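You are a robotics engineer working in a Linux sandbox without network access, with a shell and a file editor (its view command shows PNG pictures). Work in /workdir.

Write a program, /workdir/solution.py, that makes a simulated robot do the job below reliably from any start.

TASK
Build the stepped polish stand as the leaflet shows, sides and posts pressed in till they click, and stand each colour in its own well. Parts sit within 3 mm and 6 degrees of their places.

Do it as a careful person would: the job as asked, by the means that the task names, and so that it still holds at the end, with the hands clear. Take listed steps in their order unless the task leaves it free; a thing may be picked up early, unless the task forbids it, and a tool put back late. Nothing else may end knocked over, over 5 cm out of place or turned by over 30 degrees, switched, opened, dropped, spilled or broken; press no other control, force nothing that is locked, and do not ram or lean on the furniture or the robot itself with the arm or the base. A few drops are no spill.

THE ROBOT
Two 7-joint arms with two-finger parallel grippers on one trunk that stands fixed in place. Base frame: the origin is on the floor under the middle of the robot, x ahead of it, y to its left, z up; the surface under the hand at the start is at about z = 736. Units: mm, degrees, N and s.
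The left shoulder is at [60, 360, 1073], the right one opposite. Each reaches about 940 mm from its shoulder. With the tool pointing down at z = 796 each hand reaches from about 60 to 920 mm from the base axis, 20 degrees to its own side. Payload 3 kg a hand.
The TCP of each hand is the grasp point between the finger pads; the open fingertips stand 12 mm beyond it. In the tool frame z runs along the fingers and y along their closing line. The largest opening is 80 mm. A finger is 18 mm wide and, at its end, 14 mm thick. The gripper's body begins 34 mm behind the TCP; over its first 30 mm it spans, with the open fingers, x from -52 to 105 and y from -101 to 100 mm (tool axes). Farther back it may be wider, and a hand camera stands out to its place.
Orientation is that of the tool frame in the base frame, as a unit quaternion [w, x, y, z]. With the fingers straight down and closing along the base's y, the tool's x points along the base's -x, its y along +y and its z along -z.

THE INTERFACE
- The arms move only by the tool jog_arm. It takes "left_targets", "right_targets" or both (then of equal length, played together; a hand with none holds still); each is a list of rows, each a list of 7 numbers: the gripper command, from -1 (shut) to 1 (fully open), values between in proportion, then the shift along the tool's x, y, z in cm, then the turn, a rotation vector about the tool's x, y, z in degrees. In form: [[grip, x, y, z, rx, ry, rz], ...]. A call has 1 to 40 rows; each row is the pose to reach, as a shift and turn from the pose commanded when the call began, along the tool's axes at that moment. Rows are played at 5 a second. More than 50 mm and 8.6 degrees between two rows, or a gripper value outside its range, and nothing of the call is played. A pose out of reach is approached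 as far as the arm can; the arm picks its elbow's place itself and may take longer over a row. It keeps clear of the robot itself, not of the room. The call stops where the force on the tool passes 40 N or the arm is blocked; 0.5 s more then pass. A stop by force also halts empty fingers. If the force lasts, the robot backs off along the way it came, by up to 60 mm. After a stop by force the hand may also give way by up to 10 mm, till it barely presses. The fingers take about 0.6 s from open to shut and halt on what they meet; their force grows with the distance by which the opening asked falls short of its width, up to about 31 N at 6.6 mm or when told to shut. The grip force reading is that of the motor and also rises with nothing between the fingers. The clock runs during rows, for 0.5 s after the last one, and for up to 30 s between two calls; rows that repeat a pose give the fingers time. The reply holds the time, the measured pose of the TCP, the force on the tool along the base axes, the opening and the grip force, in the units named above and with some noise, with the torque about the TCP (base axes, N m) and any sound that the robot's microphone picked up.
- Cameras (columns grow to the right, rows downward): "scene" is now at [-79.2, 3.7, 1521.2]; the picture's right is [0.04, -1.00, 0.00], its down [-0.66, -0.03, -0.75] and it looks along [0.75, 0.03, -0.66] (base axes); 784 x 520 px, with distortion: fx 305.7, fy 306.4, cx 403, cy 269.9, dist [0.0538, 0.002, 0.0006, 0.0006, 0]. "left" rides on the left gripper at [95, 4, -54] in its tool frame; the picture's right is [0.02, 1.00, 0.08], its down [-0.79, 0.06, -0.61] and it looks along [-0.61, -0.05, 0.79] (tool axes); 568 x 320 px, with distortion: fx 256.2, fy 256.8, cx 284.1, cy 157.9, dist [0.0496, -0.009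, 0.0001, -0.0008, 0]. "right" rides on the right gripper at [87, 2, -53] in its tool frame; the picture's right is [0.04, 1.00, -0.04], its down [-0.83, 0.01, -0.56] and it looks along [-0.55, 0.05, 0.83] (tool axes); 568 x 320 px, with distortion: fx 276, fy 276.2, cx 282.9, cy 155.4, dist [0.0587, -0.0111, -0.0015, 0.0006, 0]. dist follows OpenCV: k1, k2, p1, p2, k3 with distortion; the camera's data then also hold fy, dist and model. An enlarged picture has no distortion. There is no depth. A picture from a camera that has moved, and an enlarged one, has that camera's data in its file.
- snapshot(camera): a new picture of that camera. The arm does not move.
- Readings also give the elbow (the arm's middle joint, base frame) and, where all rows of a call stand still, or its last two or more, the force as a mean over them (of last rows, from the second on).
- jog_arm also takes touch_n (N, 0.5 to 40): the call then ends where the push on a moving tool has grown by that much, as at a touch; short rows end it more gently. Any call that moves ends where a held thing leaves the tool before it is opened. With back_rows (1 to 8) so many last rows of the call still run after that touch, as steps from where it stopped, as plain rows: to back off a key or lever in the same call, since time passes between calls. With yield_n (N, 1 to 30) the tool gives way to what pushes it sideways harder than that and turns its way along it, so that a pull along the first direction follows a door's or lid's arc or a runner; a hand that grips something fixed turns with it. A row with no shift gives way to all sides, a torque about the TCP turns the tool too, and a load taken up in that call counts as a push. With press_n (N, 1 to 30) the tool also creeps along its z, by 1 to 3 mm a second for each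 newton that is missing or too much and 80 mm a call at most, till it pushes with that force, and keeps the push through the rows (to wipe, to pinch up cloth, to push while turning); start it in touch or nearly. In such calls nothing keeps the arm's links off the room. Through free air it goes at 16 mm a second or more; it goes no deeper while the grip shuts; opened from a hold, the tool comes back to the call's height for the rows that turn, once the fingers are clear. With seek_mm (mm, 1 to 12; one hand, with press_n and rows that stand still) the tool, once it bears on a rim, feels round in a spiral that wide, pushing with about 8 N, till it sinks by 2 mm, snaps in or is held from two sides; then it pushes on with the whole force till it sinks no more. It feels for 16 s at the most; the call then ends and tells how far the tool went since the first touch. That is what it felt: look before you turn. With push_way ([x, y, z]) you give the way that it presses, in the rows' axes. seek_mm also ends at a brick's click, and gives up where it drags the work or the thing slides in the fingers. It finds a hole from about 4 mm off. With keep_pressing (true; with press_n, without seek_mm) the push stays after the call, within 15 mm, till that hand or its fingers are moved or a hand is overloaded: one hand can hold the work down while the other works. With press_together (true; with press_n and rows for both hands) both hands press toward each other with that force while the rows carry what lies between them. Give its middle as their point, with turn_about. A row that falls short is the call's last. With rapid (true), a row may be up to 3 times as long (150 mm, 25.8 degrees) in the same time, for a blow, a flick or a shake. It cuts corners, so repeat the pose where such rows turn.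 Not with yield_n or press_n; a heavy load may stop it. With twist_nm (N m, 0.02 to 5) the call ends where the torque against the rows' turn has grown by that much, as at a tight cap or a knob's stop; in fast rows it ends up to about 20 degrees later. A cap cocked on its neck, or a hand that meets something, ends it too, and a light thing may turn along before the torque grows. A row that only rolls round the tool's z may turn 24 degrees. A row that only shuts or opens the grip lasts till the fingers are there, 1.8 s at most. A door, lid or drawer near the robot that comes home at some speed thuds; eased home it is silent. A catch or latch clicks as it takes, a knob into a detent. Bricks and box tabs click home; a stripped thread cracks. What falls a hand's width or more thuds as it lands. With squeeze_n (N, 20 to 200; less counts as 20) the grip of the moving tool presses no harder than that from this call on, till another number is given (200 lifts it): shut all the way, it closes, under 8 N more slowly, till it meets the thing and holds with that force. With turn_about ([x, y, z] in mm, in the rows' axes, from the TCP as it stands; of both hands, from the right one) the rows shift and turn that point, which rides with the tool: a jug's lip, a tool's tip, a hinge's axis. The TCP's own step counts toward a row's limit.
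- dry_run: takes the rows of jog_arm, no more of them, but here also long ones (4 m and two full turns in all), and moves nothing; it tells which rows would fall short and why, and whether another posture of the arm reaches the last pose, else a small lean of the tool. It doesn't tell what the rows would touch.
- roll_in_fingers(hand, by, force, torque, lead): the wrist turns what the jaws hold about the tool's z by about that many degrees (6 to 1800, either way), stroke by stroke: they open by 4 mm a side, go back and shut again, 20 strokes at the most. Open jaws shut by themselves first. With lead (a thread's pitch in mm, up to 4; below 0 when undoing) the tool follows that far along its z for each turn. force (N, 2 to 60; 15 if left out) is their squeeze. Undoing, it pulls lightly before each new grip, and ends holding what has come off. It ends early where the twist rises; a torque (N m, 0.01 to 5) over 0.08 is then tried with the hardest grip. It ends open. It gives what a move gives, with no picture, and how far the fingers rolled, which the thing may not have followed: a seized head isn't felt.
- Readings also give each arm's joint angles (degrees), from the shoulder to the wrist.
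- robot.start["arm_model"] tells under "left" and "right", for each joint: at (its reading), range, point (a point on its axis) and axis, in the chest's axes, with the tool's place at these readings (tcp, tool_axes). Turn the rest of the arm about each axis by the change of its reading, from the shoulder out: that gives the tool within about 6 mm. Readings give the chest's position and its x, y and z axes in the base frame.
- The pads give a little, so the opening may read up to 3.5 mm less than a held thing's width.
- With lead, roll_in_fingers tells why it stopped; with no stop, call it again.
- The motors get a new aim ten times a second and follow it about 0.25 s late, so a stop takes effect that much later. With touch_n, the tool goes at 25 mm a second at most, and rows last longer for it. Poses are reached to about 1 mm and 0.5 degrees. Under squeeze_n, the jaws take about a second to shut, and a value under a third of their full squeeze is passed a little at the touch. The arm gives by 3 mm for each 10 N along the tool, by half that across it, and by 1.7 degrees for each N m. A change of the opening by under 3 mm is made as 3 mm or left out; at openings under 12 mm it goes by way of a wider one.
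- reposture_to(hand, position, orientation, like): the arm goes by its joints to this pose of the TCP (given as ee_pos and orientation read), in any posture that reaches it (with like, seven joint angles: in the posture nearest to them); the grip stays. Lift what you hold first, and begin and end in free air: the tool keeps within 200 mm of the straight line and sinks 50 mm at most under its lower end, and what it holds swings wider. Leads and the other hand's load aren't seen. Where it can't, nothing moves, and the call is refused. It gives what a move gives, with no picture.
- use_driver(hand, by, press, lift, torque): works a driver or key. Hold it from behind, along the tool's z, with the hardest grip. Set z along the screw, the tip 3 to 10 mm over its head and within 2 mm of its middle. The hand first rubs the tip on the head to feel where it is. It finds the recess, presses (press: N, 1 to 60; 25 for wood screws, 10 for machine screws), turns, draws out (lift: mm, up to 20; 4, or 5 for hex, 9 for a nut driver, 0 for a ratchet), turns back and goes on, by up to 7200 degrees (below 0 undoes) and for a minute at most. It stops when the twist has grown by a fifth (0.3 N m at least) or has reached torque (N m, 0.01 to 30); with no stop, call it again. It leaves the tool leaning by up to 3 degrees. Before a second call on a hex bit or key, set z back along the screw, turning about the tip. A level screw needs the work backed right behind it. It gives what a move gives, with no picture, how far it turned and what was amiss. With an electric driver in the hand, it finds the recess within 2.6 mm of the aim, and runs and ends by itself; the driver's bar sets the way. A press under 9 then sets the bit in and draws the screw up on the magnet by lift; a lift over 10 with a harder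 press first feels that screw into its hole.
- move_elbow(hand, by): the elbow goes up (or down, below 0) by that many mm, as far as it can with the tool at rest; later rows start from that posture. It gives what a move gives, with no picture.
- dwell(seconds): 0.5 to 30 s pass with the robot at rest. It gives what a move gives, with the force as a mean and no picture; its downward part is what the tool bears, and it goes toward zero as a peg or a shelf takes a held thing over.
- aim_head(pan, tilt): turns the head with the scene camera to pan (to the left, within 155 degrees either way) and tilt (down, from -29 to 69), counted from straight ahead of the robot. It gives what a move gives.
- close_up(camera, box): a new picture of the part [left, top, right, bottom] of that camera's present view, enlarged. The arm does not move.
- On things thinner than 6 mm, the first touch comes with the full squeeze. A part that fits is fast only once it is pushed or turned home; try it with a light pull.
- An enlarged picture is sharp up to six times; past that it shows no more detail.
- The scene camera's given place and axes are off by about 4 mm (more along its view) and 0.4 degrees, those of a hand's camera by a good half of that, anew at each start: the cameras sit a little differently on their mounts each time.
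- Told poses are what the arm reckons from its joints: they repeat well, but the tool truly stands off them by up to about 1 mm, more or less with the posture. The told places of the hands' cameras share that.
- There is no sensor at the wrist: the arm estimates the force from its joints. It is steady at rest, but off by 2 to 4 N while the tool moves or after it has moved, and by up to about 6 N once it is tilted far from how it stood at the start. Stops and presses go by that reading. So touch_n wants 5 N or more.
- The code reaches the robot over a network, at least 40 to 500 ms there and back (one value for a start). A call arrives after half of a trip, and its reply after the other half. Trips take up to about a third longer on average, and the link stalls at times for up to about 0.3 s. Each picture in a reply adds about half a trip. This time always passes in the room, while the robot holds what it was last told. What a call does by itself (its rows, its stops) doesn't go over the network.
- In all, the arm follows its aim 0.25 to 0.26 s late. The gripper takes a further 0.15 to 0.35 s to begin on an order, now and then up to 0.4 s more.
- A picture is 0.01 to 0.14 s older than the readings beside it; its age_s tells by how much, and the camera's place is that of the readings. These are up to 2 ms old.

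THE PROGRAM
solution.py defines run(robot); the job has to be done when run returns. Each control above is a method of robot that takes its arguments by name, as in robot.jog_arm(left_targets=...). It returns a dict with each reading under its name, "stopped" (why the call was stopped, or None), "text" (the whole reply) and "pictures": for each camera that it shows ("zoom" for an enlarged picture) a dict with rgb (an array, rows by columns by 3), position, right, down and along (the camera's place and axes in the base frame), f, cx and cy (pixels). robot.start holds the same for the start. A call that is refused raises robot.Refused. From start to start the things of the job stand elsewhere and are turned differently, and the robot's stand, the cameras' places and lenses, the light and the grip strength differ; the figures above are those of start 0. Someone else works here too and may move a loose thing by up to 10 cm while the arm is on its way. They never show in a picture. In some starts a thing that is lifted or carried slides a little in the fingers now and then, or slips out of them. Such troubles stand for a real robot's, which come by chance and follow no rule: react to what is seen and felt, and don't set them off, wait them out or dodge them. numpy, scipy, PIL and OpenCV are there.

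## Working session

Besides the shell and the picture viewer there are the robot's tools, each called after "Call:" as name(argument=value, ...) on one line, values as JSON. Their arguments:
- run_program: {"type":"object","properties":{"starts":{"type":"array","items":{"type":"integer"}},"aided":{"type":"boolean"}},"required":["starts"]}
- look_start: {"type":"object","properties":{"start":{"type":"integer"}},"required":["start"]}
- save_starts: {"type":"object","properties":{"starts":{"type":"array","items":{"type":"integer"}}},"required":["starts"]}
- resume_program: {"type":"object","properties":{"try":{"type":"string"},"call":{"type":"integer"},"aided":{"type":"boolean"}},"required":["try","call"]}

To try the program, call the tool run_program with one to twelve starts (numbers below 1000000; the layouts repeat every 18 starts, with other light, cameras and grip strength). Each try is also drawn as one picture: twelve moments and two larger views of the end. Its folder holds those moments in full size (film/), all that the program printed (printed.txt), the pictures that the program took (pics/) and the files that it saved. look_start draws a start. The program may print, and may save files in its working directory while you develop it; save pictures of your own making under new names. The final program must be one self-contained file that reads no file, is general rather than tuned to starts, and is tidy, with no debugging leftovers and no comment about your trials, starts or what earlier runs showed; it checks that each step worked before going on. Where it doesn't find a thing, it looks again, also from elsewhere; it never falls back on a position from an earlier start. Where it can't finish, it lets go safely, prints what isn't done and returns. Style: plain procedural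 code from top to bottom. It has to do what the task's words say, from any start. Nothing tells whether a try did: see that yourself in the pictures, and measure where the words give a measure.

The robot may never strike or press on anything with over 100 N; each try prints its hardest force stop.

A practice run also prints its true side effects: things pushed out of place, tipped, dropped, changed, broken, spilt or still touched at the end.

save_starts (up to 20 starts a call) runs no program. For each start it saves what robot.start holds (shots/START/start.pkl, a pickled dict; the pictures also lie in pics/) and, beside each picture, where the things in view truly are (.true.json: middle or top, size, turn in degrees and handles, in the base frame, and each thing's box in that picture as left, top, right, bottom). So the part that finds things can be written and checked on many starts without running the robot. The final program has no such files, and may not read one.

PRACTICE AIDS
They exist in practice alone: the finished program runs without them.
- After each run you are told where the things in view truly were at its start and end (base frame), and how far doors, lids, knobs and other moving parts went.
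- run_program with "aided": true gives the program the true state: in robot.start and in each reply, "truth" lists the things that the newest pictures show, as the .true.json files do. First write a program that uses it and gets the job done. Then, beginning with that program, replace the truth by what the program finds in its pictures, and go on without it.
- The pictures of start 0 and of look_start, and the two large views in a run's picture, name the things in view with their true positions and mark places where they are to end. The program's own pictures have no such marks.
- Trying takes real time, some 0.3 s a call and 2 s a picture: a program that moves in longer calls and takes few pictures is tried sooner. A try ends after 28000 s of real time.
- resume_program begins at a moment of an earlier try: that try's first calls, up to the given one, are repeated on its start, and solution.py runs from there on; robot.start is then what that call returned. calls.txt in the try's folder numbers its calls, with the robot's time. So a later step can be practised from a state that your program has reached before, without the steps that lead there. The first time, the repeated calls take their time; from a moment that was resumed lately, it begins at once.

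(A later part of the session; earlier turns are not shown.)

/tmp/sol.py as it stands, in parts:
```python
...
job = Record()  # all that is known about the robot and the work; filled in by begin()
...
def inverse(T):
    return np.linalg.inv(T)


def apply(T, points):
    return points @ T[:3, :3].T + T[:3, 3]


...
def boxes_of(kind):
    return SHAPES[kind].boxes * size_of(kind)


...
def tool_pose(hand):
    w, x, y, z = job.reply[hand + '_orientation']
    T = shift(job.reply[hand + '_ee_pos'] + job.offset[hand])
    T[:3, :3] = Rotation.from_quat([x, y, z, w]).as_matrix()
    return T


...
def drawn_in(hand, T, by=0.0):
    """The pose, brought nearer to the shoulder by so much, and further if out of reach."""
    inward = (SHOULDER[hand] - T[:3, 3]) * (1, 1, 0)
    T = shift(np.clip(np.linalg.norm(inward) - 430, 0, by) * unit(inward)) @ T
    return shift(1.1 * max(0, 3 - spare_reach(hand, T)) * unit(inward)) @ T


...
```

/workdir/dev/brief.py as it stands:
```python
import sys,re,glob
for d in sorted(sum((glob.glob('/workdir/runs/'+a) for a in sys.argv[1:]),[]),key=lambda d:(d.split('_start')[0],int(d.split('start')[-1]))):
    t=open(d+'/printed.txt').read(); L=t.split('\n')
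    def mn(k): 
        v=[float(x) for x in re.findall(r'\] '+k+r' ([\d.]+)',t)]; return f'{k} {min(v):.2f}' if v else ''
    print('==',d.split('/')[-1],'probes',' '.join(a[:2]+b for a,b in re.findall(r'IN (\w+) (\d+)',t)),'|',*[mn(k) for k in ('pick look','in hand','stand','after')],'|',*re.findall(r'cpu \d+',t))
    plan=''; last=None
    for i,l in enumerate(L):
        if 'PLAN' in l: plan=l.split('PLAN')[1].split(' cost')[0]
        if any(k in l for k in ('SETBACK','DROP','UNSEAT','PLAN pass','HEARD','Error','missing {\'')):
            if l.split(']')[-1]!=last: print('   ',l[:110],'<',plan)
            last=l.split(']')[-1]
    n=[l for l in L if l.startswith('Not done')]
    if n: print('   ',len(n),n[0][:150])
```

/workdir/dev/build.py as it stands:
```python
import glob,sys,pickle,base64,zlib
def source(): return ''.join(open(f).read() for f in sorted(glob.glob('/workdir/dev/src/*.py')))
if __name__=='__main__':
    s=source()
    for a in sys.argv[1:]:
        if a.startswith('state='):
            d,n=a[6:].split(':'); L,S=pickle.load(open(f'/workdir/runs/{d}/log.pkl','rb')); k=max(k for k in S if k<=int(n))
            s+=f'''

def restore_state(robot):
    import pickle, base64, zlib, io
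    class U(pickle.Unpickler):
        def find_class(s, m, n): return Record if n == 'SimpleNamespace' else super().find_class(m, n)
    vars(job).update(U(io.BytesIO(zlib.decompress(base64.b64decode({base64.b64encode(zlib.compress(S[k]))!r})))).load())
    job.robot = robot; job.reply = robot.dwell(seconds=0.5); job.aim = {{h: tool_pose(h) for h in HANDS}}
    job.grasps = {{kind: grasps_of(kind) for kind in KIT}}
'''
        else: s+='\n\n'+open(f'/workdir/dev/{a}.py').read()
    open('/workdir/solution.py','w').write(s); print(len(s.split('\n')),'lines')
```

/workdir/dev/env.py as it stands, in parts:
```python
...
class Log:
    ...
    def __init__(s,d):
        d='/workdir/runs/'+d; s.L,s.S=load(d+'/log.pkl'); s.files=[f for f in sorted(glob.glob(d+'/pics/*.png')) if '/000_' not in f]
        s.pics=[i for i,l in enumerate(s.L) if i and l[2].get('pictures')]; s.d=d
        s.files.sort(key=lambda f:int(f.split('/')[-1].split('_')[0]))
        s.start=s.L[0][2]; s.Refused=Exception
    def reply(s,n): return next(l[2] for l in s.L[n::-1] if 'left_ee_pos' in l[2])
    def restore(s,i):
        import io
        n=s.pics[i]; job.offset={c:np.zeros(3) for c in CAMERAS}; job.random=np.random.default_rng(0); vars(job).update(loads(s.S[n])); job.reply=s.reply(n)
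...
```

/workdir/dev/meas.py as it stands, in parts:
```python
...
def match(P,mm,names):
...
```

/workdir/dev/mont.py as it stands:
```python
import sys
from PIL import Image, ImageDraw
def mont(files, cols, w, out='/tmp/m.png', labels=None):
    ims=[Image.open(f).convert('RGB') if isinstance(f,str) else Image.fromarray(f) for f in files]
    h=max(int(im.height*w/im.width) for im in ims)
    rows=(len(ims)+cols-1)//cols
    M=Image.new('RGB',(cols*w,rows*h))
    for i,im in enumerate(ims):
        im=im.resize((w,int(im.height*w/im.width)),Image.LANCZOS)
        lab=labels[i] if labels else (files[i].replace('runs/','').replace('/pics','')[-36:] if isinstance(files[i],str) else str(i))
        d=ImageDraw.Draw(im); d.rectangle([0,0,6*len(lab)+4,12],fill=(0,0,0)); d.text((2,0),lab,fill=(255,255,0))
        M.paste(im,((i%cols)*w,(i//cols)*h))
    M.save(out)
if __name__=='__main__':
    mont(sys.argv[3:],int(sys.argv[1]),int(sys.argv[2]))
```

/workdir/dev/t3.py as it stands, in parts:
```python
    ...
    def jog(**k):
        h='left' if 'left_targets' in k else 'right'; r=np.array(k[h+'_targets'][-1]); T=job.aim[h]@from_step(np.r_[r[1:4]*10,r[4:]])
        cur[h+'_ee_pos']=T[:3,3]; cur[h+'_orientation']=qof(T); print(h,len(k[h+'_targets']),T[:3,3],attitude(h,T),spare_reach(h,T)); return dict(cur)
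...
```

View /tmp/m.png

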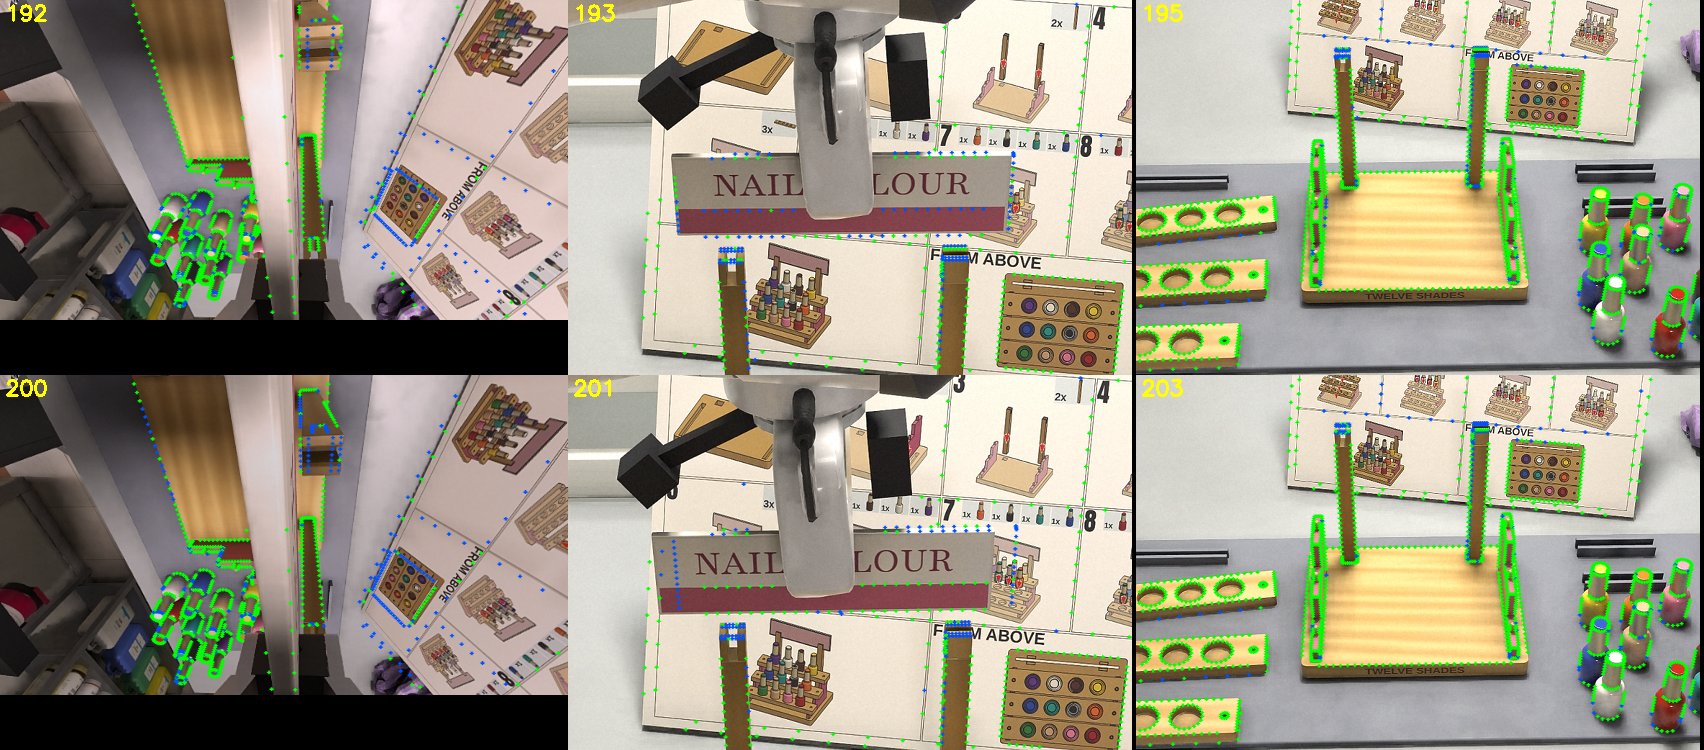

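```bash
cd /workdir/dev; tail -32 ../runs/027_start26/printed.txt | grep -v "Not done" | cut -c1-150 | tail -20; python3 - <<'E'
from env import *
G=Log('027_start26')
for n in range(300,len(G.L)):
    name,kw,r=G.L[n]
    if name=='jog_arm' and (n>552 or len(kw.get('left_targets',[]))>9): print(n,len(kw.get('left_targets',[])),r['left_ee_pos'],r['left_joint angles'],[l[:200] for l in r['text'].split('\n') if 'out of reach' in l][:1] if n<560 else '')
import collections,re
print(collections.Counter(re.sub(r'[-\d.]{2,}','#',l[2]['text'])[:150] for l in G.L[300:] if l[0]=='dry_run').most_common(4))
E
```

```text
[303 534s] probe 0 [-0.13 -0.21  2.15 -0.05 -0.1  -0.01]
[303 534s] IN bottle 0
[304 535s] lower 4.3 lag 2.0 [-2.7, -1.5, 7.3] []
[305 536s] lower -1.4 lag -1.4 [-2.4, -1.6, 6.1] []
[308 539s] stand 0.87 [ 0.27  0.13 -0.06 -0.02] [-0.24  0.66  0.48 -0.03] [-0.   0.1 -0.1] 93.0
[308 539s] after 0.84 [-0.6   0.09 -0.14 -0.09 -0.14 -0.  ] left bottle 2 of the top ledge
[557 722s] SETBACK the left arm fell short
[558 724s] SETBACK the left arm fell short
[559 724s] SETBACK the left arm fell short
[560 725s] SETBACK the left arm fell short
[561 726s] SETBACK the left arm fell short
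[562 727s] SETBACK the left arm fell short
[563 728s] SETBACK the left arm fell short
[564 728s] SETBACK the left arm fell short
[565 729s] SETBACK the left arm fell short
[566 730s] SETBACK the left arm fell short
Stopped: the left arm fell short
[568 737s] REPOSTURE True
cpu 357
                                                                                                                                                      
557 7 [560.5, 401.2, 1031.2] [52.3, 10.3, -50.5, 115.8, 163.0, -32.7, -132.6] ['left hand out of reach, approached as far as the arm can: row 5 (row 5: joint 5, 6 at its end (1 is at the shoulder); short by 11.0 mm and 1.0 degrees)']
558 5 [526.7, 398.5, 1044.7] [92.0, 8.1, -89.7, 121.9, 163.6, -32.8, -133.0] ['left hand out of reach, approached as far as the arm can: row 2 (row 2: joint 5, 6 at its end (1 is at the shoulder); short by 3.0 mm and 0.0 degrees)']
559 3 [516.9, 398.3, 1048.4] [103.9, 8.6, -101.7, 123.5, 164.3, -33.0, -133.8] ['left hand out of reach, approached as far as the arm can: row 1 (row 1: joint 5, 6 at its end (1 is at the shoulder); short by 11.0 mm and 0.0 degrees)']
560 3 [508.9, 397.8, 1051.4] [113.4, 9.7, -111.2, 125.1, 164.9, -32.5, -134.1] 
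561 3 [506.5, 397.8, 1052.5] [116.1, 9.8, -113.9, 125.5, 164.9, -32.7, -134.1] 
562 3 [503.5, 397.2, 1053.7] [119.2, 10.1, -116.9, 126.0, 164.8, -32.7, -134.0] 
563 3 [499.9, 396.6, 1055.8] [122.8, 10.4, -120.4, 126.5, 164.9, -32.9, -134.1] 
564 3 [497.7, 396.9, 1056.6] [124.9, 10.6, -122.5, 126.9, 164.9, -33.0, -134.1] 
565 3 [495.0, 397.2, 1057.9] [129.2, 11.0, -126.8, 127.7, 164.9, -32.5, -133.9] 
566 3 [492.3, 396.5, 1060.3] [132.0, 11.4, -129.5, 128.0, 164.9, -32.8, -134.0] 
567 3 [487.7, 396.7, 1061.2] [135.3, 11.9, -132.8, 128.8, 164.8, -32.8, -134.0] 
[('left hand would fall short: row 2, 3, 4, 5, 6, 7, 8, 9, #, #, #, #, #, # (row 2: joint 5, 6 at its end (1 is at the shoulder); short by # mm and # deg', 32), ('left hand would fall short: row 2, 3, 4, 5, 6, 7, 8, 9, #, #, #, #, # (row 2: joint 5, 6 at its end (1 is at the shoulder); short by # mm and # degree', 23), ('left hand would fall short: row 3, 4, 5, 6, 7, 8, 9, #, #, #, #, # (row 3: joint 5, 6 at its end (1 is at the shoulder); short by # mm and # degrees; ', 19), ('left hand would fall short: row 3, 4, 5, 6, 7, 8, 9, #, #, #, # (row 3: joint 5, 6 at its end (1 is at the shoulder); short by # mm and # degrees; ano', 18)]
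```

```bash
cd /workdir/dev; python3 brief.py '027_start23' '027_start29' '027_start31' '027_start33' '027_start34' | grep -v HEARD | cut -c1-140 | head -75
```

```text
== 027_start23 probes si0 si0 po0 po3 si0 le0 le0 le0 bo0 bo0 bo0 | pick look 0.77 in hand 0.10 stand 0.82 after 0.75 | cpu 299
    [175 325s] SETBACK the sign is not in the fingers <  sign left
    [350 608s] SETBACK the bottle has slipped in the fingers <  bottle 3 of the top ledge right
    [464 742s] SETBACK the bottle does not go in <  bottle 3 of the top ledge right
    [465 742s] SETBACK the bottle is not in the fingers <  bottle 3 of the top ledge right
    [479 770s] missing {'bottle': 1} <  bottle 3 of the top ledge right
    [516 882s] SETBACK no way was found to fetch the bottle 3 of the top ledge <  bottle 4 of the top ledge right
    9 Not done: the bottle 3 of the top ledge
== 027_start29 probes si0 si0 po0 po0 si0 le0 le0 le0 bo0 bo0 bo0 bo0 bo0 bo0 bo0 bo0 bo0 bo0 bo0 | pick look 0.76 in hand 0.59 stand 0.85 a
    [320 585s] SETBACK the post does not go in <  right post left
    [469 797s] SETBACK the post has slipped in the fingers <  stage post left
    [790 1325s] DROP bottle [-128.52 -153.68   95.9 ] 4 8 <  bottle 4 of the middle ledge left
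    [791 1326s] SETBACK the bottle is not in the fingers <  bottle 4 of the middle ledge left
    [918 1561s] DROP bottle [-60.42 -62.83  96.26] 12 16 <  bottle 4 of the bottom ledge right
    [919 1563s] SETBACK the bottle is not in the fingers <  bottle 4 of the bottom ledge right
    [933 1592s] missing {'bottle': 1} <  bottle 4 of the bottom ledge right
    [951 1647s] SETBACK no way was found to fetch the bottle 4 of the bottom ledge <  bottle 4 of the bottom ledge right
    1 Not done: the bottle 4 of the bottom ledge
== 027_start31 probes si0 si0 po0 po2 si0 le0 le0 le0 bo0 bo0 bo0 bo0 bo0 bo0 bo0 bo0 bo0 bo0 bo0 | pick look 0.71 in hand 0.78 stand 0.84 a
    [392 697s] DROP bottle [ -57.45 -165.81   97.62] 11 15 <  bottle 2 of the middle ledge right
    [393 699s] SETBACK the bottle is not in the fingers <  bottle 2 of the middle ledge right
    [408 729s] missing {'bottle': 1} <  bottle 2 of the middle ledge right
    [503 946s] PLAN pass bottle right cost 7.87 at [-0.9  -1.01 24.17] tilt 70.49 w 27.54 [ 0.    0.   60.43] <  pass bottle right
    [697 1264s] DROP bottle [-109.41  -48.65   96.26] 4 8 <  bottle 4 of the bottom ledge right
    [698 1266s] SETBACK the bottle is not in the fingers <  bottle 4 of the bottom ledge right
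    [712 1293s] missing {'bottle': 1} <  bottle 4 of the bottom ledge right
    [730 1344s] SETBACK no way was found to fetch the bottle 4 of the bottom ledge <  bottle 4 of the bottom ledge right
    [744 1405s] missing {'bottle': 1} <  bottle 4 of the bottom ledge right
    [762 1456s] SETBACK no way was found to fetch the bottle 4 of the bottom ledge <  bottle 4 of the bottom ledge right
    [776 1515s] missing {'bottle': 1} <  bottle 4 of the bottom ledge right
    [794 1566s] SETBACK no way was found to fetch the bottle 4 of the bottom ledge <  bottle 4 of the bottom ledge right
    [807 1622s] missing {'bottle': 1} <  bottle 4 of the bottom ledge right
    [825 1672s] SETBACK no way was found to fetch the bottle 4 of the bottom ledge <  bottle 4 of the bottom ledge right
    [839 1731s] missing {'bottle': 1} <  bottle 4 of the bottom ledge right
    [857 1781s] SETBACK no way was found to fetch the bottle 4 of the bottom ledge <  bottle 4 of the bottom ledge right
    [870 1838s] missing {'bottle': 1} <  bottle 4 of the bottom ledge right
    [888 1889s] SETBACK no way was found to fetch the bottle 4 of the bottom ledge <  bottle 4 of the bottom ledge right
    [901 1945s] missing {'bottle': 1} <  bottle 4 of the bottom ledge right
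    [919 1999s] SETBACK no way was found to fetch the bottle 4 of the bottom ledge <  bottle 4 of the bottom ledge right
    [933 2058s] missing {'bottle': 1} <  bottle 4 of the bottom ledge right
    [951 2109s] SETBACK no way was found to fetch the bottle 4 of the bottom ledge <  bottle 4 of the bottom ledge right
    [965 2168s] missing {'bottle': 1} <  bottle 4 of the bottom ledge right
    [983 2221s] SETBACK no way was found to fetch the bottle 4 of the bottom ledge <  bottle 4 of the bottom ledge right
    1 Not done: the bottle 4 of the bottom ledge
== 027_start33 probes si0 si0 po0 po0 po0 si0 le0 le0 le0 bo0 bo0 bo0 bo0 bo0 bo0 bo0 bo0 bo0 bo0 bo0 bo0 | pick look 0.50 in hand 0.54 stan
    [27 74s] missing {'bottle': 2} < 
    [143 359s] SETBACK the post has slipped in the fingers <  right post right
    [172 409s] SETBACK the post did not click <  right post right
    [331 690s] SETBACK stopped in row 1 (left hand): the force on the tool passed its limit at 40 N (the readings  <  top ledge left
    [426 851s] SETBACK the bottle has slipped in the fingers <  bottle 3 of the top ledge right
    [499 998s] SETBACK the bottle does not lie as expected <  bottle 1 of the middle ledge right
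    [598 1201s] DROP bottle [ -29.08 -103.63   98.62] 12 16 <  bottle 4 of the middle ledge right
    [599 1203s] SETBACK the bottle is not in the fingers <  bottle 4 of the middle ledge right
    [613 1234s] missing {'bottle': 1} <  bottle 4 of the middle ledge right
    [657 1350s] PLAN pass bottle right cost 10.26 at [-1.38 -0.13 24.33] tilt -69.52 w 27.72 [ 0.    0.   61.11] <  pass bottle right
    [756 1534s] DROP bottle [ -64.69 -286.7    95.27] 5 9 <  bottle 2 of the bottom ledge right
    [757 1536s] SETBACK the bottle is not in the fingers <  bottle 2 of the bottom ledge right
== 027_start34 probes si0 si0 po0 po0 si0 le0 le0 le0 bo0 bo0 bo0 bo0 bo0 bo0 bo0 bo0 bo0 bo0 bo0 bo0 | pick look 0.67 in hand 0.38 stand 0.
    [173 392s] SETBACK the sign has slipped in the fingers <  sign right
    [321 676s] SETBACK the bottle is not in the fingers <  bottle 3 of the top ledge right
    [335 710s] missing {'bottle': 1} <  bottle 3 of the top ledge right
    [436 940s] PLAN pass bottle left cost 14.19 at [ 0.    0.   24.56] tilt -89.1 w 28.0 [ 0.    0.   61.57] <  pass bottle left
    [583 1233s] DROP bottle [ -19.46 -113.96   98.17] 12 16 <  bottle 3 of the middle ledge right
    [584 1235s] SETBACK the bottle is not in the fingers <  bottle 3 of the middle ledge right
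    [599 1271s] missing {'bottle': 1} <  bottle 3 of the middle ledge right
    [699 1498s] SETBACK the bottle has slipped in the fingers <  bottle 2 of the bottom ledge right
    [749 1593s] DROP bottle [-127.72  157.62   72.83] 1 5 <  bottle 4 of the bottom ledge right
    [750 1595s] SETBACK the bottle is not in the fingers <  bottle 4 of the bottom ledge right
```

```bash
cd /workdir/dev; cat > slips.py <<'E'
from env import *
import re
for d in sorted(sum((glob.glob('/workdir/runs/'+a) for a in sys.argv[1:]),[])):
    G=Log(d.split('/')[-1]); L=open(d+'/printed.txt').read().split('\n')
    for j,l in enumerate(L):
        m=re.match(r'\[(\d+) \d+s\] in hand',l)
        if not m: continue
        n=int(m[1]); G.restore(G.pics.index(n)); p=job.held.part; T=tool_pose(job.held.hand); P=T@inverse(job.held.T); c=apply(P,np.r_[0,0,boxes_of(p.kind)[:,1,2].max()/2])
        ts=[t for t in G.L[n][2].get('truth',[]) if np.linalg.norm(t['centre']-c)<30 and (p.kind in t['name'])]
        e=(ts[0]['centre']-c)@T[:3,:3] if ts else None
        if 'SETBACK' in L[j+2] or e is not None and np.linalg.norm(e)>2.6:
            print(d[-2:],n,p.kind,l.split('in hand')[1],'| truth',e if e is None else e.round(1),ts and ts[0]['tilt'],'|',re.sub(r'(\.\d)\d',r'\1',re.sub(' +',' ',L[j+1].split('slip')[1])))
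E
python3 slips.py '027*' | cut -c1-220 | head -40
```

```text
23 350 bottle  0.1 13.78 0.0 6.38 | truth [25.5  2.5 10.4] 28 |  [ -2.9 1.1 3.6 -15.6 -13.2 -2.8 -15.6 -14.3 -12.1] [21.3 0.5 12.7 -0.0 24.1 0.0] foot [-37. 0.5 -16.1]
23 360 bottle  0.63 32.25 0.0 0.0 | truth [-3.1  2.   4.9] 5 |  [10.5 -4.1 -5.5 -1.7 1.8 7.5 2.1 4.1] [ 0.0 -0.0 -0.0 -0. 0.0 0. ] foot [-0.1 -0.0 -0. ]
26 65 side  0.52 22.25 0.23 31.47 | truth None [] |  [17.4 19.3 22.3 9.5 9.5 18.7 9.7 7.7 0.8] [-0.3 0.3 0.6 -0.1 -4.8 -0.1] foot [-4.3 -0.4 -0.5]
27 530 bottle  0.37 24.95 0.6 0.23 | truth [0.2 0.6 9. ] 0 |  [ 3.1 12.2 7.3 -5.7 -1.7 9.9 -4.4 -3.9 -1.4] [ 0.9 0.0 8.5 0.0 0.1 -0. ] foot [-1.1 -0. -8.5]
27 1545 bottle  0.31 27.35 0.64 11.06 | truth [ 1.   0.3 10.1] 1 |  [ 0.9 16.5 13.4 16.8 -1.4 0.4 -0.9 4.4 6.9 ] [ 1.0 0.2 10.1 -0.1 -0.0 -0. ] foot [ -0.9 0.4 -10.1]
27 1612 bottle  0.25 27.13 0.38 11.09 | truth [-0.   0.6 14.3] 0 |  [-2.1 14.2 18.1 18.1 12.0 3.0 18.1 11.6 2.7] [ 0.7 0.0 13.8 -0.0 -0.0 -0. ] foot [ -0.6 0.0 -13.8]
27 2011 bottle  0.22 27.51 0.26 11.1 | truth [ 0.8  0.8 13.5] 1 |  [-5.3 3.3 14.7 12.9 5.4 5.6 16.2 -0.2 1.2] [ 1. 0.1 13.8 -0.1 -0.4 -0. ] foot [ -0.5 0.2 -13.8]
27 3209 bottle  0.17 27.18 0.11 11.03 | truth [ 0.7 -0.3 22.1] 1 |  [-5.8 17.8 19.0 8.5 18.7 14.9 13.2 -0.4 13.4] [-0.0 -0.3 22.8 0.0 0.3 0. ] foot [ -0.3 -0.4 -22.8]
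29 469 post  0.59 34.59 0.61 33.09 | truth None [] |  [19.9 23.7 16.6 5.5 -2.9 -3.1 -3.8 -2.7] [ 2.5 -0.3 -1.2 0.0 -2.1 0.0] foot [ 3.7 -0.5 2.1]
33 143 post  0.72 28.4 0.12 8.7 | truth None [] |  [ 9.0 10.2 -1.6 -0.2 0.1 1.5 -7.6 5. -11.8] [-2.0 0.0 12.7 -0.0 -2.4 -0.0] foot [ 1.9 0.1 -11.9]
33 426 bottle  0.54 32.74 0.27 7.08 | truth [ 0.4 -1.4 -1.6] 1 |  [ 7.8 7.9 4.9 0.5 4.3 -2.3 -2.7 -9.8 -12.2] [ 7.0 0.0 -5.2 0.0 -9.1 -0. ] foot [0.9 0.0 1.8]
33 436 bottle  0.71 32.15 0.0 3.42 | truth [-1.9 -0.5  1.8] 9 |  [ 11.2 1.4 3.9 -10.4 2.4 -5.8 0.2 -7.8 -6.0] [ 0.1 0.1 0.0 -0.0 0.1 0.0] foot [-0.2 0.1 -0.1]
33 711 bottle  0.55 31.46 0.38 21.5 | truth [ 1.9 -0.  -2.2] 0 |  [ 16.0 21.3 5.2 3.1 2.2 1.4 4.2 -11.6 1.3] [ 1.9 0.1 -2.2 -0.0 -0.5 0.0] foot [-1.9 0.1 1.4]
34 173 sign  0.4 9.76 0.18 91.4 | truth [11.8  0.  16.6] 0 |  [-19.3 52.0 32.2 38.8 12.1 -16.8 -14.5 -7.3 -22.6 ] [12.2 0.3 16.4 0.1 0.2 0.1] foot [ -0.2 -2.5 -20.4]
34 181 sign  0.53 15.16 0.32 102.05 | truth [ 2.3 -1.   1.7] 5 |  [ -8.6 49.5 26.1 28.3 8.6 -22.1 -15.6 10.2 -5.3] [-0.7 0.1 1.8 0.0 4.5 0.0] foot [-0.0 -3.7 -3.1]
34 699 bottle  0.38 31.8 0.32 1.82 | truth [ 4.6 -0.6 12.2] 1 |  [ 1.9 -5.4 8.6 -1.5 0.3 -5.3 -4.8 -4.6 -2.2] [ 4.8 -0.4 13.2 0.1 2.2 -0.0] foot [ -2.3 -0.6 -14.0]
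35 193 sign  0.89 2.98 0.31 88.89 | truth [ 1.5  0.1 -0.8] 0 |  [ 2.3 -24.0 -24.4 14.5 22.2 -22.8 -23.1 -5.9 ] [-11.2 0.2 -0.1 -0.0 0.0 0.0] foot [ 0.2 -11.2 1.1 ]
35 201 sign  0.9 2.21 0.47 89.19 | truth [12.5 -0.5 -0.5] 0 |  [ 21.1 35.3 -27.5 -16.0 19.2 14.4 -25.6 15.4 -22.2] [12.3 0.1 -0.7 -0.0 0.0 0.0] foot [ 0.1 12.4 -0.3]
35 473 sign  0.97 2.93 0.4 86.82 | truth [ 0.5  0.  -0.5] 0 |  [ 16.1 13.3 21.3 -23.4 -24.2 -21.6 11.8 ] [-11.2 0.1 -0.4 -0.0 0. 0.0] foot [ 0.1 -11.2 1.4 ]
35 481 sign  0.23 9.06 0.5 90.6 | truth [12.1 -0.2 -0.4] 0 |  [ 21.7 40.6 -18.5 18.8 -22.8 23.3 -22.1 -26.3 -22.4] [11.6 0.2 -0.5 -0.0 -0.0 0.0] foot [ 0.2 11.6 -0.4]
35 621 sign  0.97 3.01 0.34 84.01 | truth [-0.5 -0.4 -0.9] 0 |  [ 14.7 -25.5 19.4 -20.1 10.2 -22.0 -19.8 16.5] [-11.4 0.2 -0.0 -0.0 0.1 0.0] foot [ 0.2 -11.2 1.0]
35 629 sign  0.29 7.2 0.76 87.76 | truth [11.4 -0.7 -0.8] 0 |  [ 30.4 37.3 -18.8 24.3 -25.1 -19.4 -11.1 -25.0] [11.0 0.1 -1.0 -0.0 0.0 0.0] foot [ 0.1 11.0 0.0]
```

```bash
cd /workdir/dev; grep -E "PLAN|SETBACK|DROP|UNSEAT" ../runs/027_start27/printed.txt | sed -n '10,200p' | sed -E 's/ at \[.*//; s/bottle/b/g; s/ of the//; s/ [0-9]+s\]//; s/PLAN //' | cut -c1-60 | tr '\n' ';' | cut -c1-3500
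```

```text
[251 middle ledge left cost 2.59;[255 SETBACK stopped in row 8 (left hand): the force on the ;[263 middle ledge left cost 3.1;[286 top ledge left cost 5.43;[308 b 1 top ledge right cost 2.03;[330 b 2 top ledge right cost 2.58;[354 b 3 top ledge right cost 4.51;[377 b 4 top ledge right cost 3.0;[400 b 1 middle ledge left cost 0.81;[426 b 2 middle ledge right cost 2.52;[451 b 3 middle ledge right cost 2.1;[476 b 4 middle ledge right cost 1.45;[486 DROP b [ -78.17 -109.93   97.94] 20 24;[487 SETBACK the b is not in the fingers;[520 stage b right cost 0.4;[530 SETBACK the b has slipped in the fingers;[536 stage b right cost 0.2;[547 stage b right cost 0.4;[567 stage b right cost 0.47;[587 stage b left cost 0.44;[606 stage b left cost 0.4;[627 stage b left cost 0.4;[645 stage b left cost 0.4;[663 stage b left cost 0.4;[682 stage b left cost 0.4;[699 stage b left cost 0.4;[718 stage b left cost 0.4;[737 stage b left cost 0.4;[752 stage b left cost 0.4;[770 stage b left cost 0.4;[788 stage b left cost 0.4;[808 stage b left cost 0.4;[825 stage b left cost 0.4;[835 SETBACK the b is not in the fingers;[869 stage b right cost 0.4;[890 stage b right cost 0.4;[911 stage b right cost 0.4;[931 stage b right cost 0.4;[952 stage b right cost 0.4;[973 stage b right cost 0.4;[992 stage b right cost 0.4;[1011 stage b right cost 0.4;[1028 stage b right cost 0.4;[1049 stage b right cost 0.4;[1070 stage b right cost 0.4;[1088 stage b right cost 0.4;[1109 stage b right cost 0.4;[1127 stage b right cost 0.4;[1147 stage b right cost 0.4;[1166 stage b right cost 0.4;[1185 stage b right cost 0.4;[1203 stage b right cost 0.4;[1220 stage b right cost 0.4;[1240 stage b right cost 0.4;[1259 stage b right cost 0.4;[1278 stage b right cost 0.4;[1299 stage b right cost 0.4;[1317 stage b right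 cost 0.4;[1335 stage b right cost 0.4;[1344 SETBACK the b is not in the fingers;[1380 stage b right cost 0.41;[1399 stage b left cost 0.4;[1421 stage b left cost 0.4;[1440 stage b left cost 0.4;[1461 stage b left cost 0.4;[1482 stage b left cost 0.4;[1500 stage b left cost 0.4;[1516 stage b left cost 0.4;[1533 stage b left cost 0.4;[1545 SETBACK the b has slipped in the fingers;[1551 stage b left cost 0.2;[1563 stage b left cost 0.4;[1584 stage b left cost 0.4;[1603 stage b left cost 0.4;[1612 SETBACK the b has slipped in the fingers;[1618 stage b left cost 0.2;[1628 stage b left cost 0.4;[1648 stage b left cost 0.4;[1666 stage b left cost 0.4;[1682 stage b left cost 0.4;[1699 stage b left cost 0.4;[1715 stage b left cost 0.4;[1736 stage b left cost 0.4;[1755 stage b left cost 0.4;[1772 stage b left cost 0.4;[1791 stage b left cost 0.4;[1807 stage b left cost 0.4;[1826 stage b left cost 0.4;[1841 stage b left cost 0.4;[1857 stage b left cost 0.4;[1878 stage b left cost 0.4;[1899 stage b left cost 0.4;[1920 stage b left cost 0.4;[1941 stage b left cost 0.4;[1957 stage b left cost 0.4;[1978 stage b left cost 0.4;[1999 stage b left cost 0.4;[2011 SETBACK the b has slipped in the fingers;[2018 stage b left cost 0.2;[2030 stage b left cost 0.4;[2050 stage b left cost 0.4;[2071 stage b left cost 0.4;[2092 stage b left cost 0.4;[2113 stage b left cost 0.4;[2134 stage b left cost 0.4;[2154 stage b left cost 0.4;[2175 stage b left cost 0.4;[2196 stage b left cost 0.4;[2212 stage b left cost 0.4;[2234 stage b left cost 0.4;[2251 stage b left cost 0.4;[2272 stage b left cost 0.4;[2291 stage b left cost 0.4;[2312 stage b left cost 0.4;[2331 stage b left cost 0.4;[2352 stage b left cost 0.4;[237
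```

```bash
cd /workdir/dev
sed -n '/^\[19[0-9] /,/^\[50[0-9] /p' ../runs/027_start29/printed.txt | grep -v -E "steer|lower" | cut -c1-130 | awk '!/probe/ || /probe (0|1|2|3|5|8|13|19) /' | head -48; sed -n '/^\[93[0-9] /,$p' ../runs/027_start29/printed.txt | cut -c1-130 | head -9; echo; sed -n '/^\[32[2-9] /,/^\[34[0-9] /p' ../runs/027_start33/printed.txt | cut -c1-250 | head -20
```

```text
[190 408s] in hand 0.99 7.36 0.83 110.58
[190 408s]    slip [46.54 46.66 19.5  -0.73 35.49 -8.26 -5.22] [-2.08 -0.58 -1.51  0.01  0.08 -0.04] foot [0.67 0.18 2.54]
[200 427s] PLAN right post left cost 0.77 at [  0.     0.   156.14] tilt 20.0 w 15.81 None
[202 433s] pick look 0.8 [-1.14 -0.66  0.08  0.    0.    0.41]
[207 442s] gap 15.8 15.81 slack [-0.17  0.   -0.22  0.    0.07 -0.  ] [-2.1, -0.1, -1.7]
[211 447s] in hand 0.65 34.84 0.03 10.33
[211 447s]    slip [14.74 13.4   8.16 -4.69  2.18 12.21 18.58  2.57  5.35] [-0.42 -0.25 -0.15  0.18  1.18  0.08] foot [-2.77 -0.79
[211 447s] stand 0.92 [-0.15  0.41 -0.09  0.02] [-0.58  0.47  0.38  0.19] [ 0.16 -0.24  0.08] 98.8
[217 457s] probe 0 [-0.36  0.07 11.3  -0.38  0.15 -0.3 ]
[223 464s] probe 1 [ 0.35 -0.22 11.2  -0.41  0.02 -0.42]
[228 471s] probe 2 [-0.69 -0.68 11.3  -0.41  0.02 -0.42]
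[234 478s] probe 3 [ 0.06  0.27 11.2  -0.41  0.02 -0.42]
[246 492s] probe 5 [ 1.26 -0.27 11.3  -0.4   0.13 -0.43]
[264 514s] probe 8 [ 1.01  0.78 11.1  -0.27  0.25 -0.43]
[287 543s] probe 13 [ 0.96  0.06 11.2  -0.19 -0.01 -0.46]
[319 584s] probe 19 [-0.37  1.88 11.4  -0.4   0.13 -0.43]
[320 585s] SETBACK the post does not go in
[326 596s] stand from head 0.93 [-0.22 -0.15  0.    0.    0.    0.04]
[327 596s] PLAN stage post left cost 1.07 at [ -0.21   0.25 156.28] tilt 18.89 w 15.81 None
[330 606s] in hand 0.62 34.68 0.62 32.52
[330 606s]    slip [19.42 23.29 21.16  6.03  6.14 14.57  3.05 -6.81] [ 2.8   0.07 -1.27 -0.08 -1.99  0.01] foot [3.19 0.27 2.21]
[339 620s] PLAN right post left cost 0.77 at [  0.     0.   156.14] tilt 20.0 w 15.81 None
[341 622s] pick look 0.82 [-1.65 -0.2   0.04  0.   -0.    0.72]
[344 628s] gap 15.8 15.81 slack [ 0.33 -0.   -0.49  0.   -0.07 -0.  ] [-2.3, -0.8, 0.5]
[348 635s] in hand 0.63 34.76 0.14 10.42
[348 635s]    slip [14.29  5.22 17.52  4.73  9.47 14.42 15.98 14.58 -0.59] [-0.59 -0.02 -0.06  0.05  1.45  0.04] foot [-3.4  -0.18
[348 635s] stand 0.93 [ 0.25 -0.39 -0.2   0.03] [-0.58 -0.03  0.35  0.24] [ 0.16 -0.25  0.08] 98.78
[352 642s] probe 0 [-0.67  0.25 11.46  0.1   0.04 -0.09]
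[357 648s] probe 1 [-0.36 -0.14 11.26  0.1   0.04 -0.09]
[363 656s] probe 2 [-0.57 -0.12 11.16  0.12  0.16 -0.09]
[369 663s] probe 3 [ 0.72  0.46 11.16  0.09 -0.07 -0.08]
[379 676s] probe 5 [ 0.95 -0.73 11.06  0.09 -0.07 -0.08]
[397 698s] probe 8 [ 0.98  0.32 11.06  0.12  0.16 -0.09]
[425 732s] probe 13 [ 1.61 -0.52 11.16  0.1   0.04 -0.09]
[458 774s] probe 19 [-0.25  2.11 11.46  0.21  0.03 -0.1 ]
[459 775s] SETBACK the post does not go in
[465 786s] stand from head 0.93 [-0.1   0.27 -0.   -0.   -0.   -0.  ]
[466 786s] PLAN stage post left cost 1.07 at [ -0.72   0.02 156.85] tilt 18.48 w 15.81 None
[469 797s] in hand 0.59 34.59 0.61 33.09
[469 797s]    slip [19.95 23.75 16.67  5.51 -2.96 -3.15 -3.83 -2.79] [ 2.54 -0.36 -1.25  0.05 -2.1   0.04] foot [ 3.74 -0.53  2.12
[469 797s] SETBACK the post has slipped in the fingers
[474 807s] stand from head 0.93 [ 0.    0.08 -0.   -0.   -0.   -0.01]
[475 807s] PLAN stage post left cost 1.07 at [  1.22   0.39 154.79] tilt 20.59 w 15.81 None
[478 817s] in hand 0.79 35.08 0.73 30.12
[478 817s]    slip [ 29.     2.95  -3.48   7.43  17.47 -10.2 ] [-0.23  0.23  0.03 -0.04 -0.15 -0.01] foot [ 0.6   0.33 -0.11]
[486 830s] PLAN right post left cost 0.77 at [  0.     0.   156.14] tilt 20.0 w 15.81 None
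[488 833s] pick look 0.83 [-0.47 -1.04  0.04  0.   -0.    0.51]
[494 842s] gap 15.8 15.81 slack [ 0.17 -0.   -0.02  0.   -0.18 -0.  ] [-0.8, -1.4, 0.8]
[933 1592s]    best bottle 0.53
[933 1592s] missing {'bottle': 1}
[951 1647s]    cells 36454 poses 5034400
[951 1647s]    best bottle 0.79
[951 1647s]    aright bottle [ 208.6  -146.57  208.6  -146.57]
[951 1647s] missing {}
[951 1647s] after 0.93 [ 0.86  0.06  0.06 -0.08 -0.74  0.01] scene sign
[951 1647s] SETBACK no way was found to fetch the bottle 4 of the bottom ledge
[955 1681s] stand from head 0.9 [-0.01 -0.04  0.    0.    0.    0.01]

[322 672s] lower -1.47 lag -1.47 [-1.1, 0.2, 1.9] []
[325 676s] stand 0.85 [-0.19  0.41  0.15 -0.02] [-0.05  0.47  0.95  0.42] [-0.28  0.27  0.02] 97.22
[325 676s] after 0.91 [-0.27  0.61  0.09  0.05  0.25 -0.05] left middle ledge
[326 676s] PLAN top ledge left cost 4.76 at [-2.74  0.   18.96] tilt -20.0 w 16.67 None
[328 685s] pick look 0.97 [-0.09 -0.46  0.54  0.    0.    0.16]
[330 689s] steer [-0.07 -0.03  0.23]
[331 690s] SETBACK stopped in row 1 (left hand): the force on the tool passed its limit at 40 N (the readings are from after the stop); the commanded pose is now the measured one
[338 702s] stand from head 0.94 [-0.15  0.07  0.   -0.   -0.   -0.05]
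[338 702s] after 0.94 [ 0.45  0.28  0.06 -0.   -0.78  0.02] scene sign
[339 702s] PLAN top ledge left cost 5.66 at [ 0.   99.47 16.48] tilt 40.0 w 42.91 None
[341 710s] pick look 0.96 [ 0.    0.05 -0.02  0.    0.    0.04]
```

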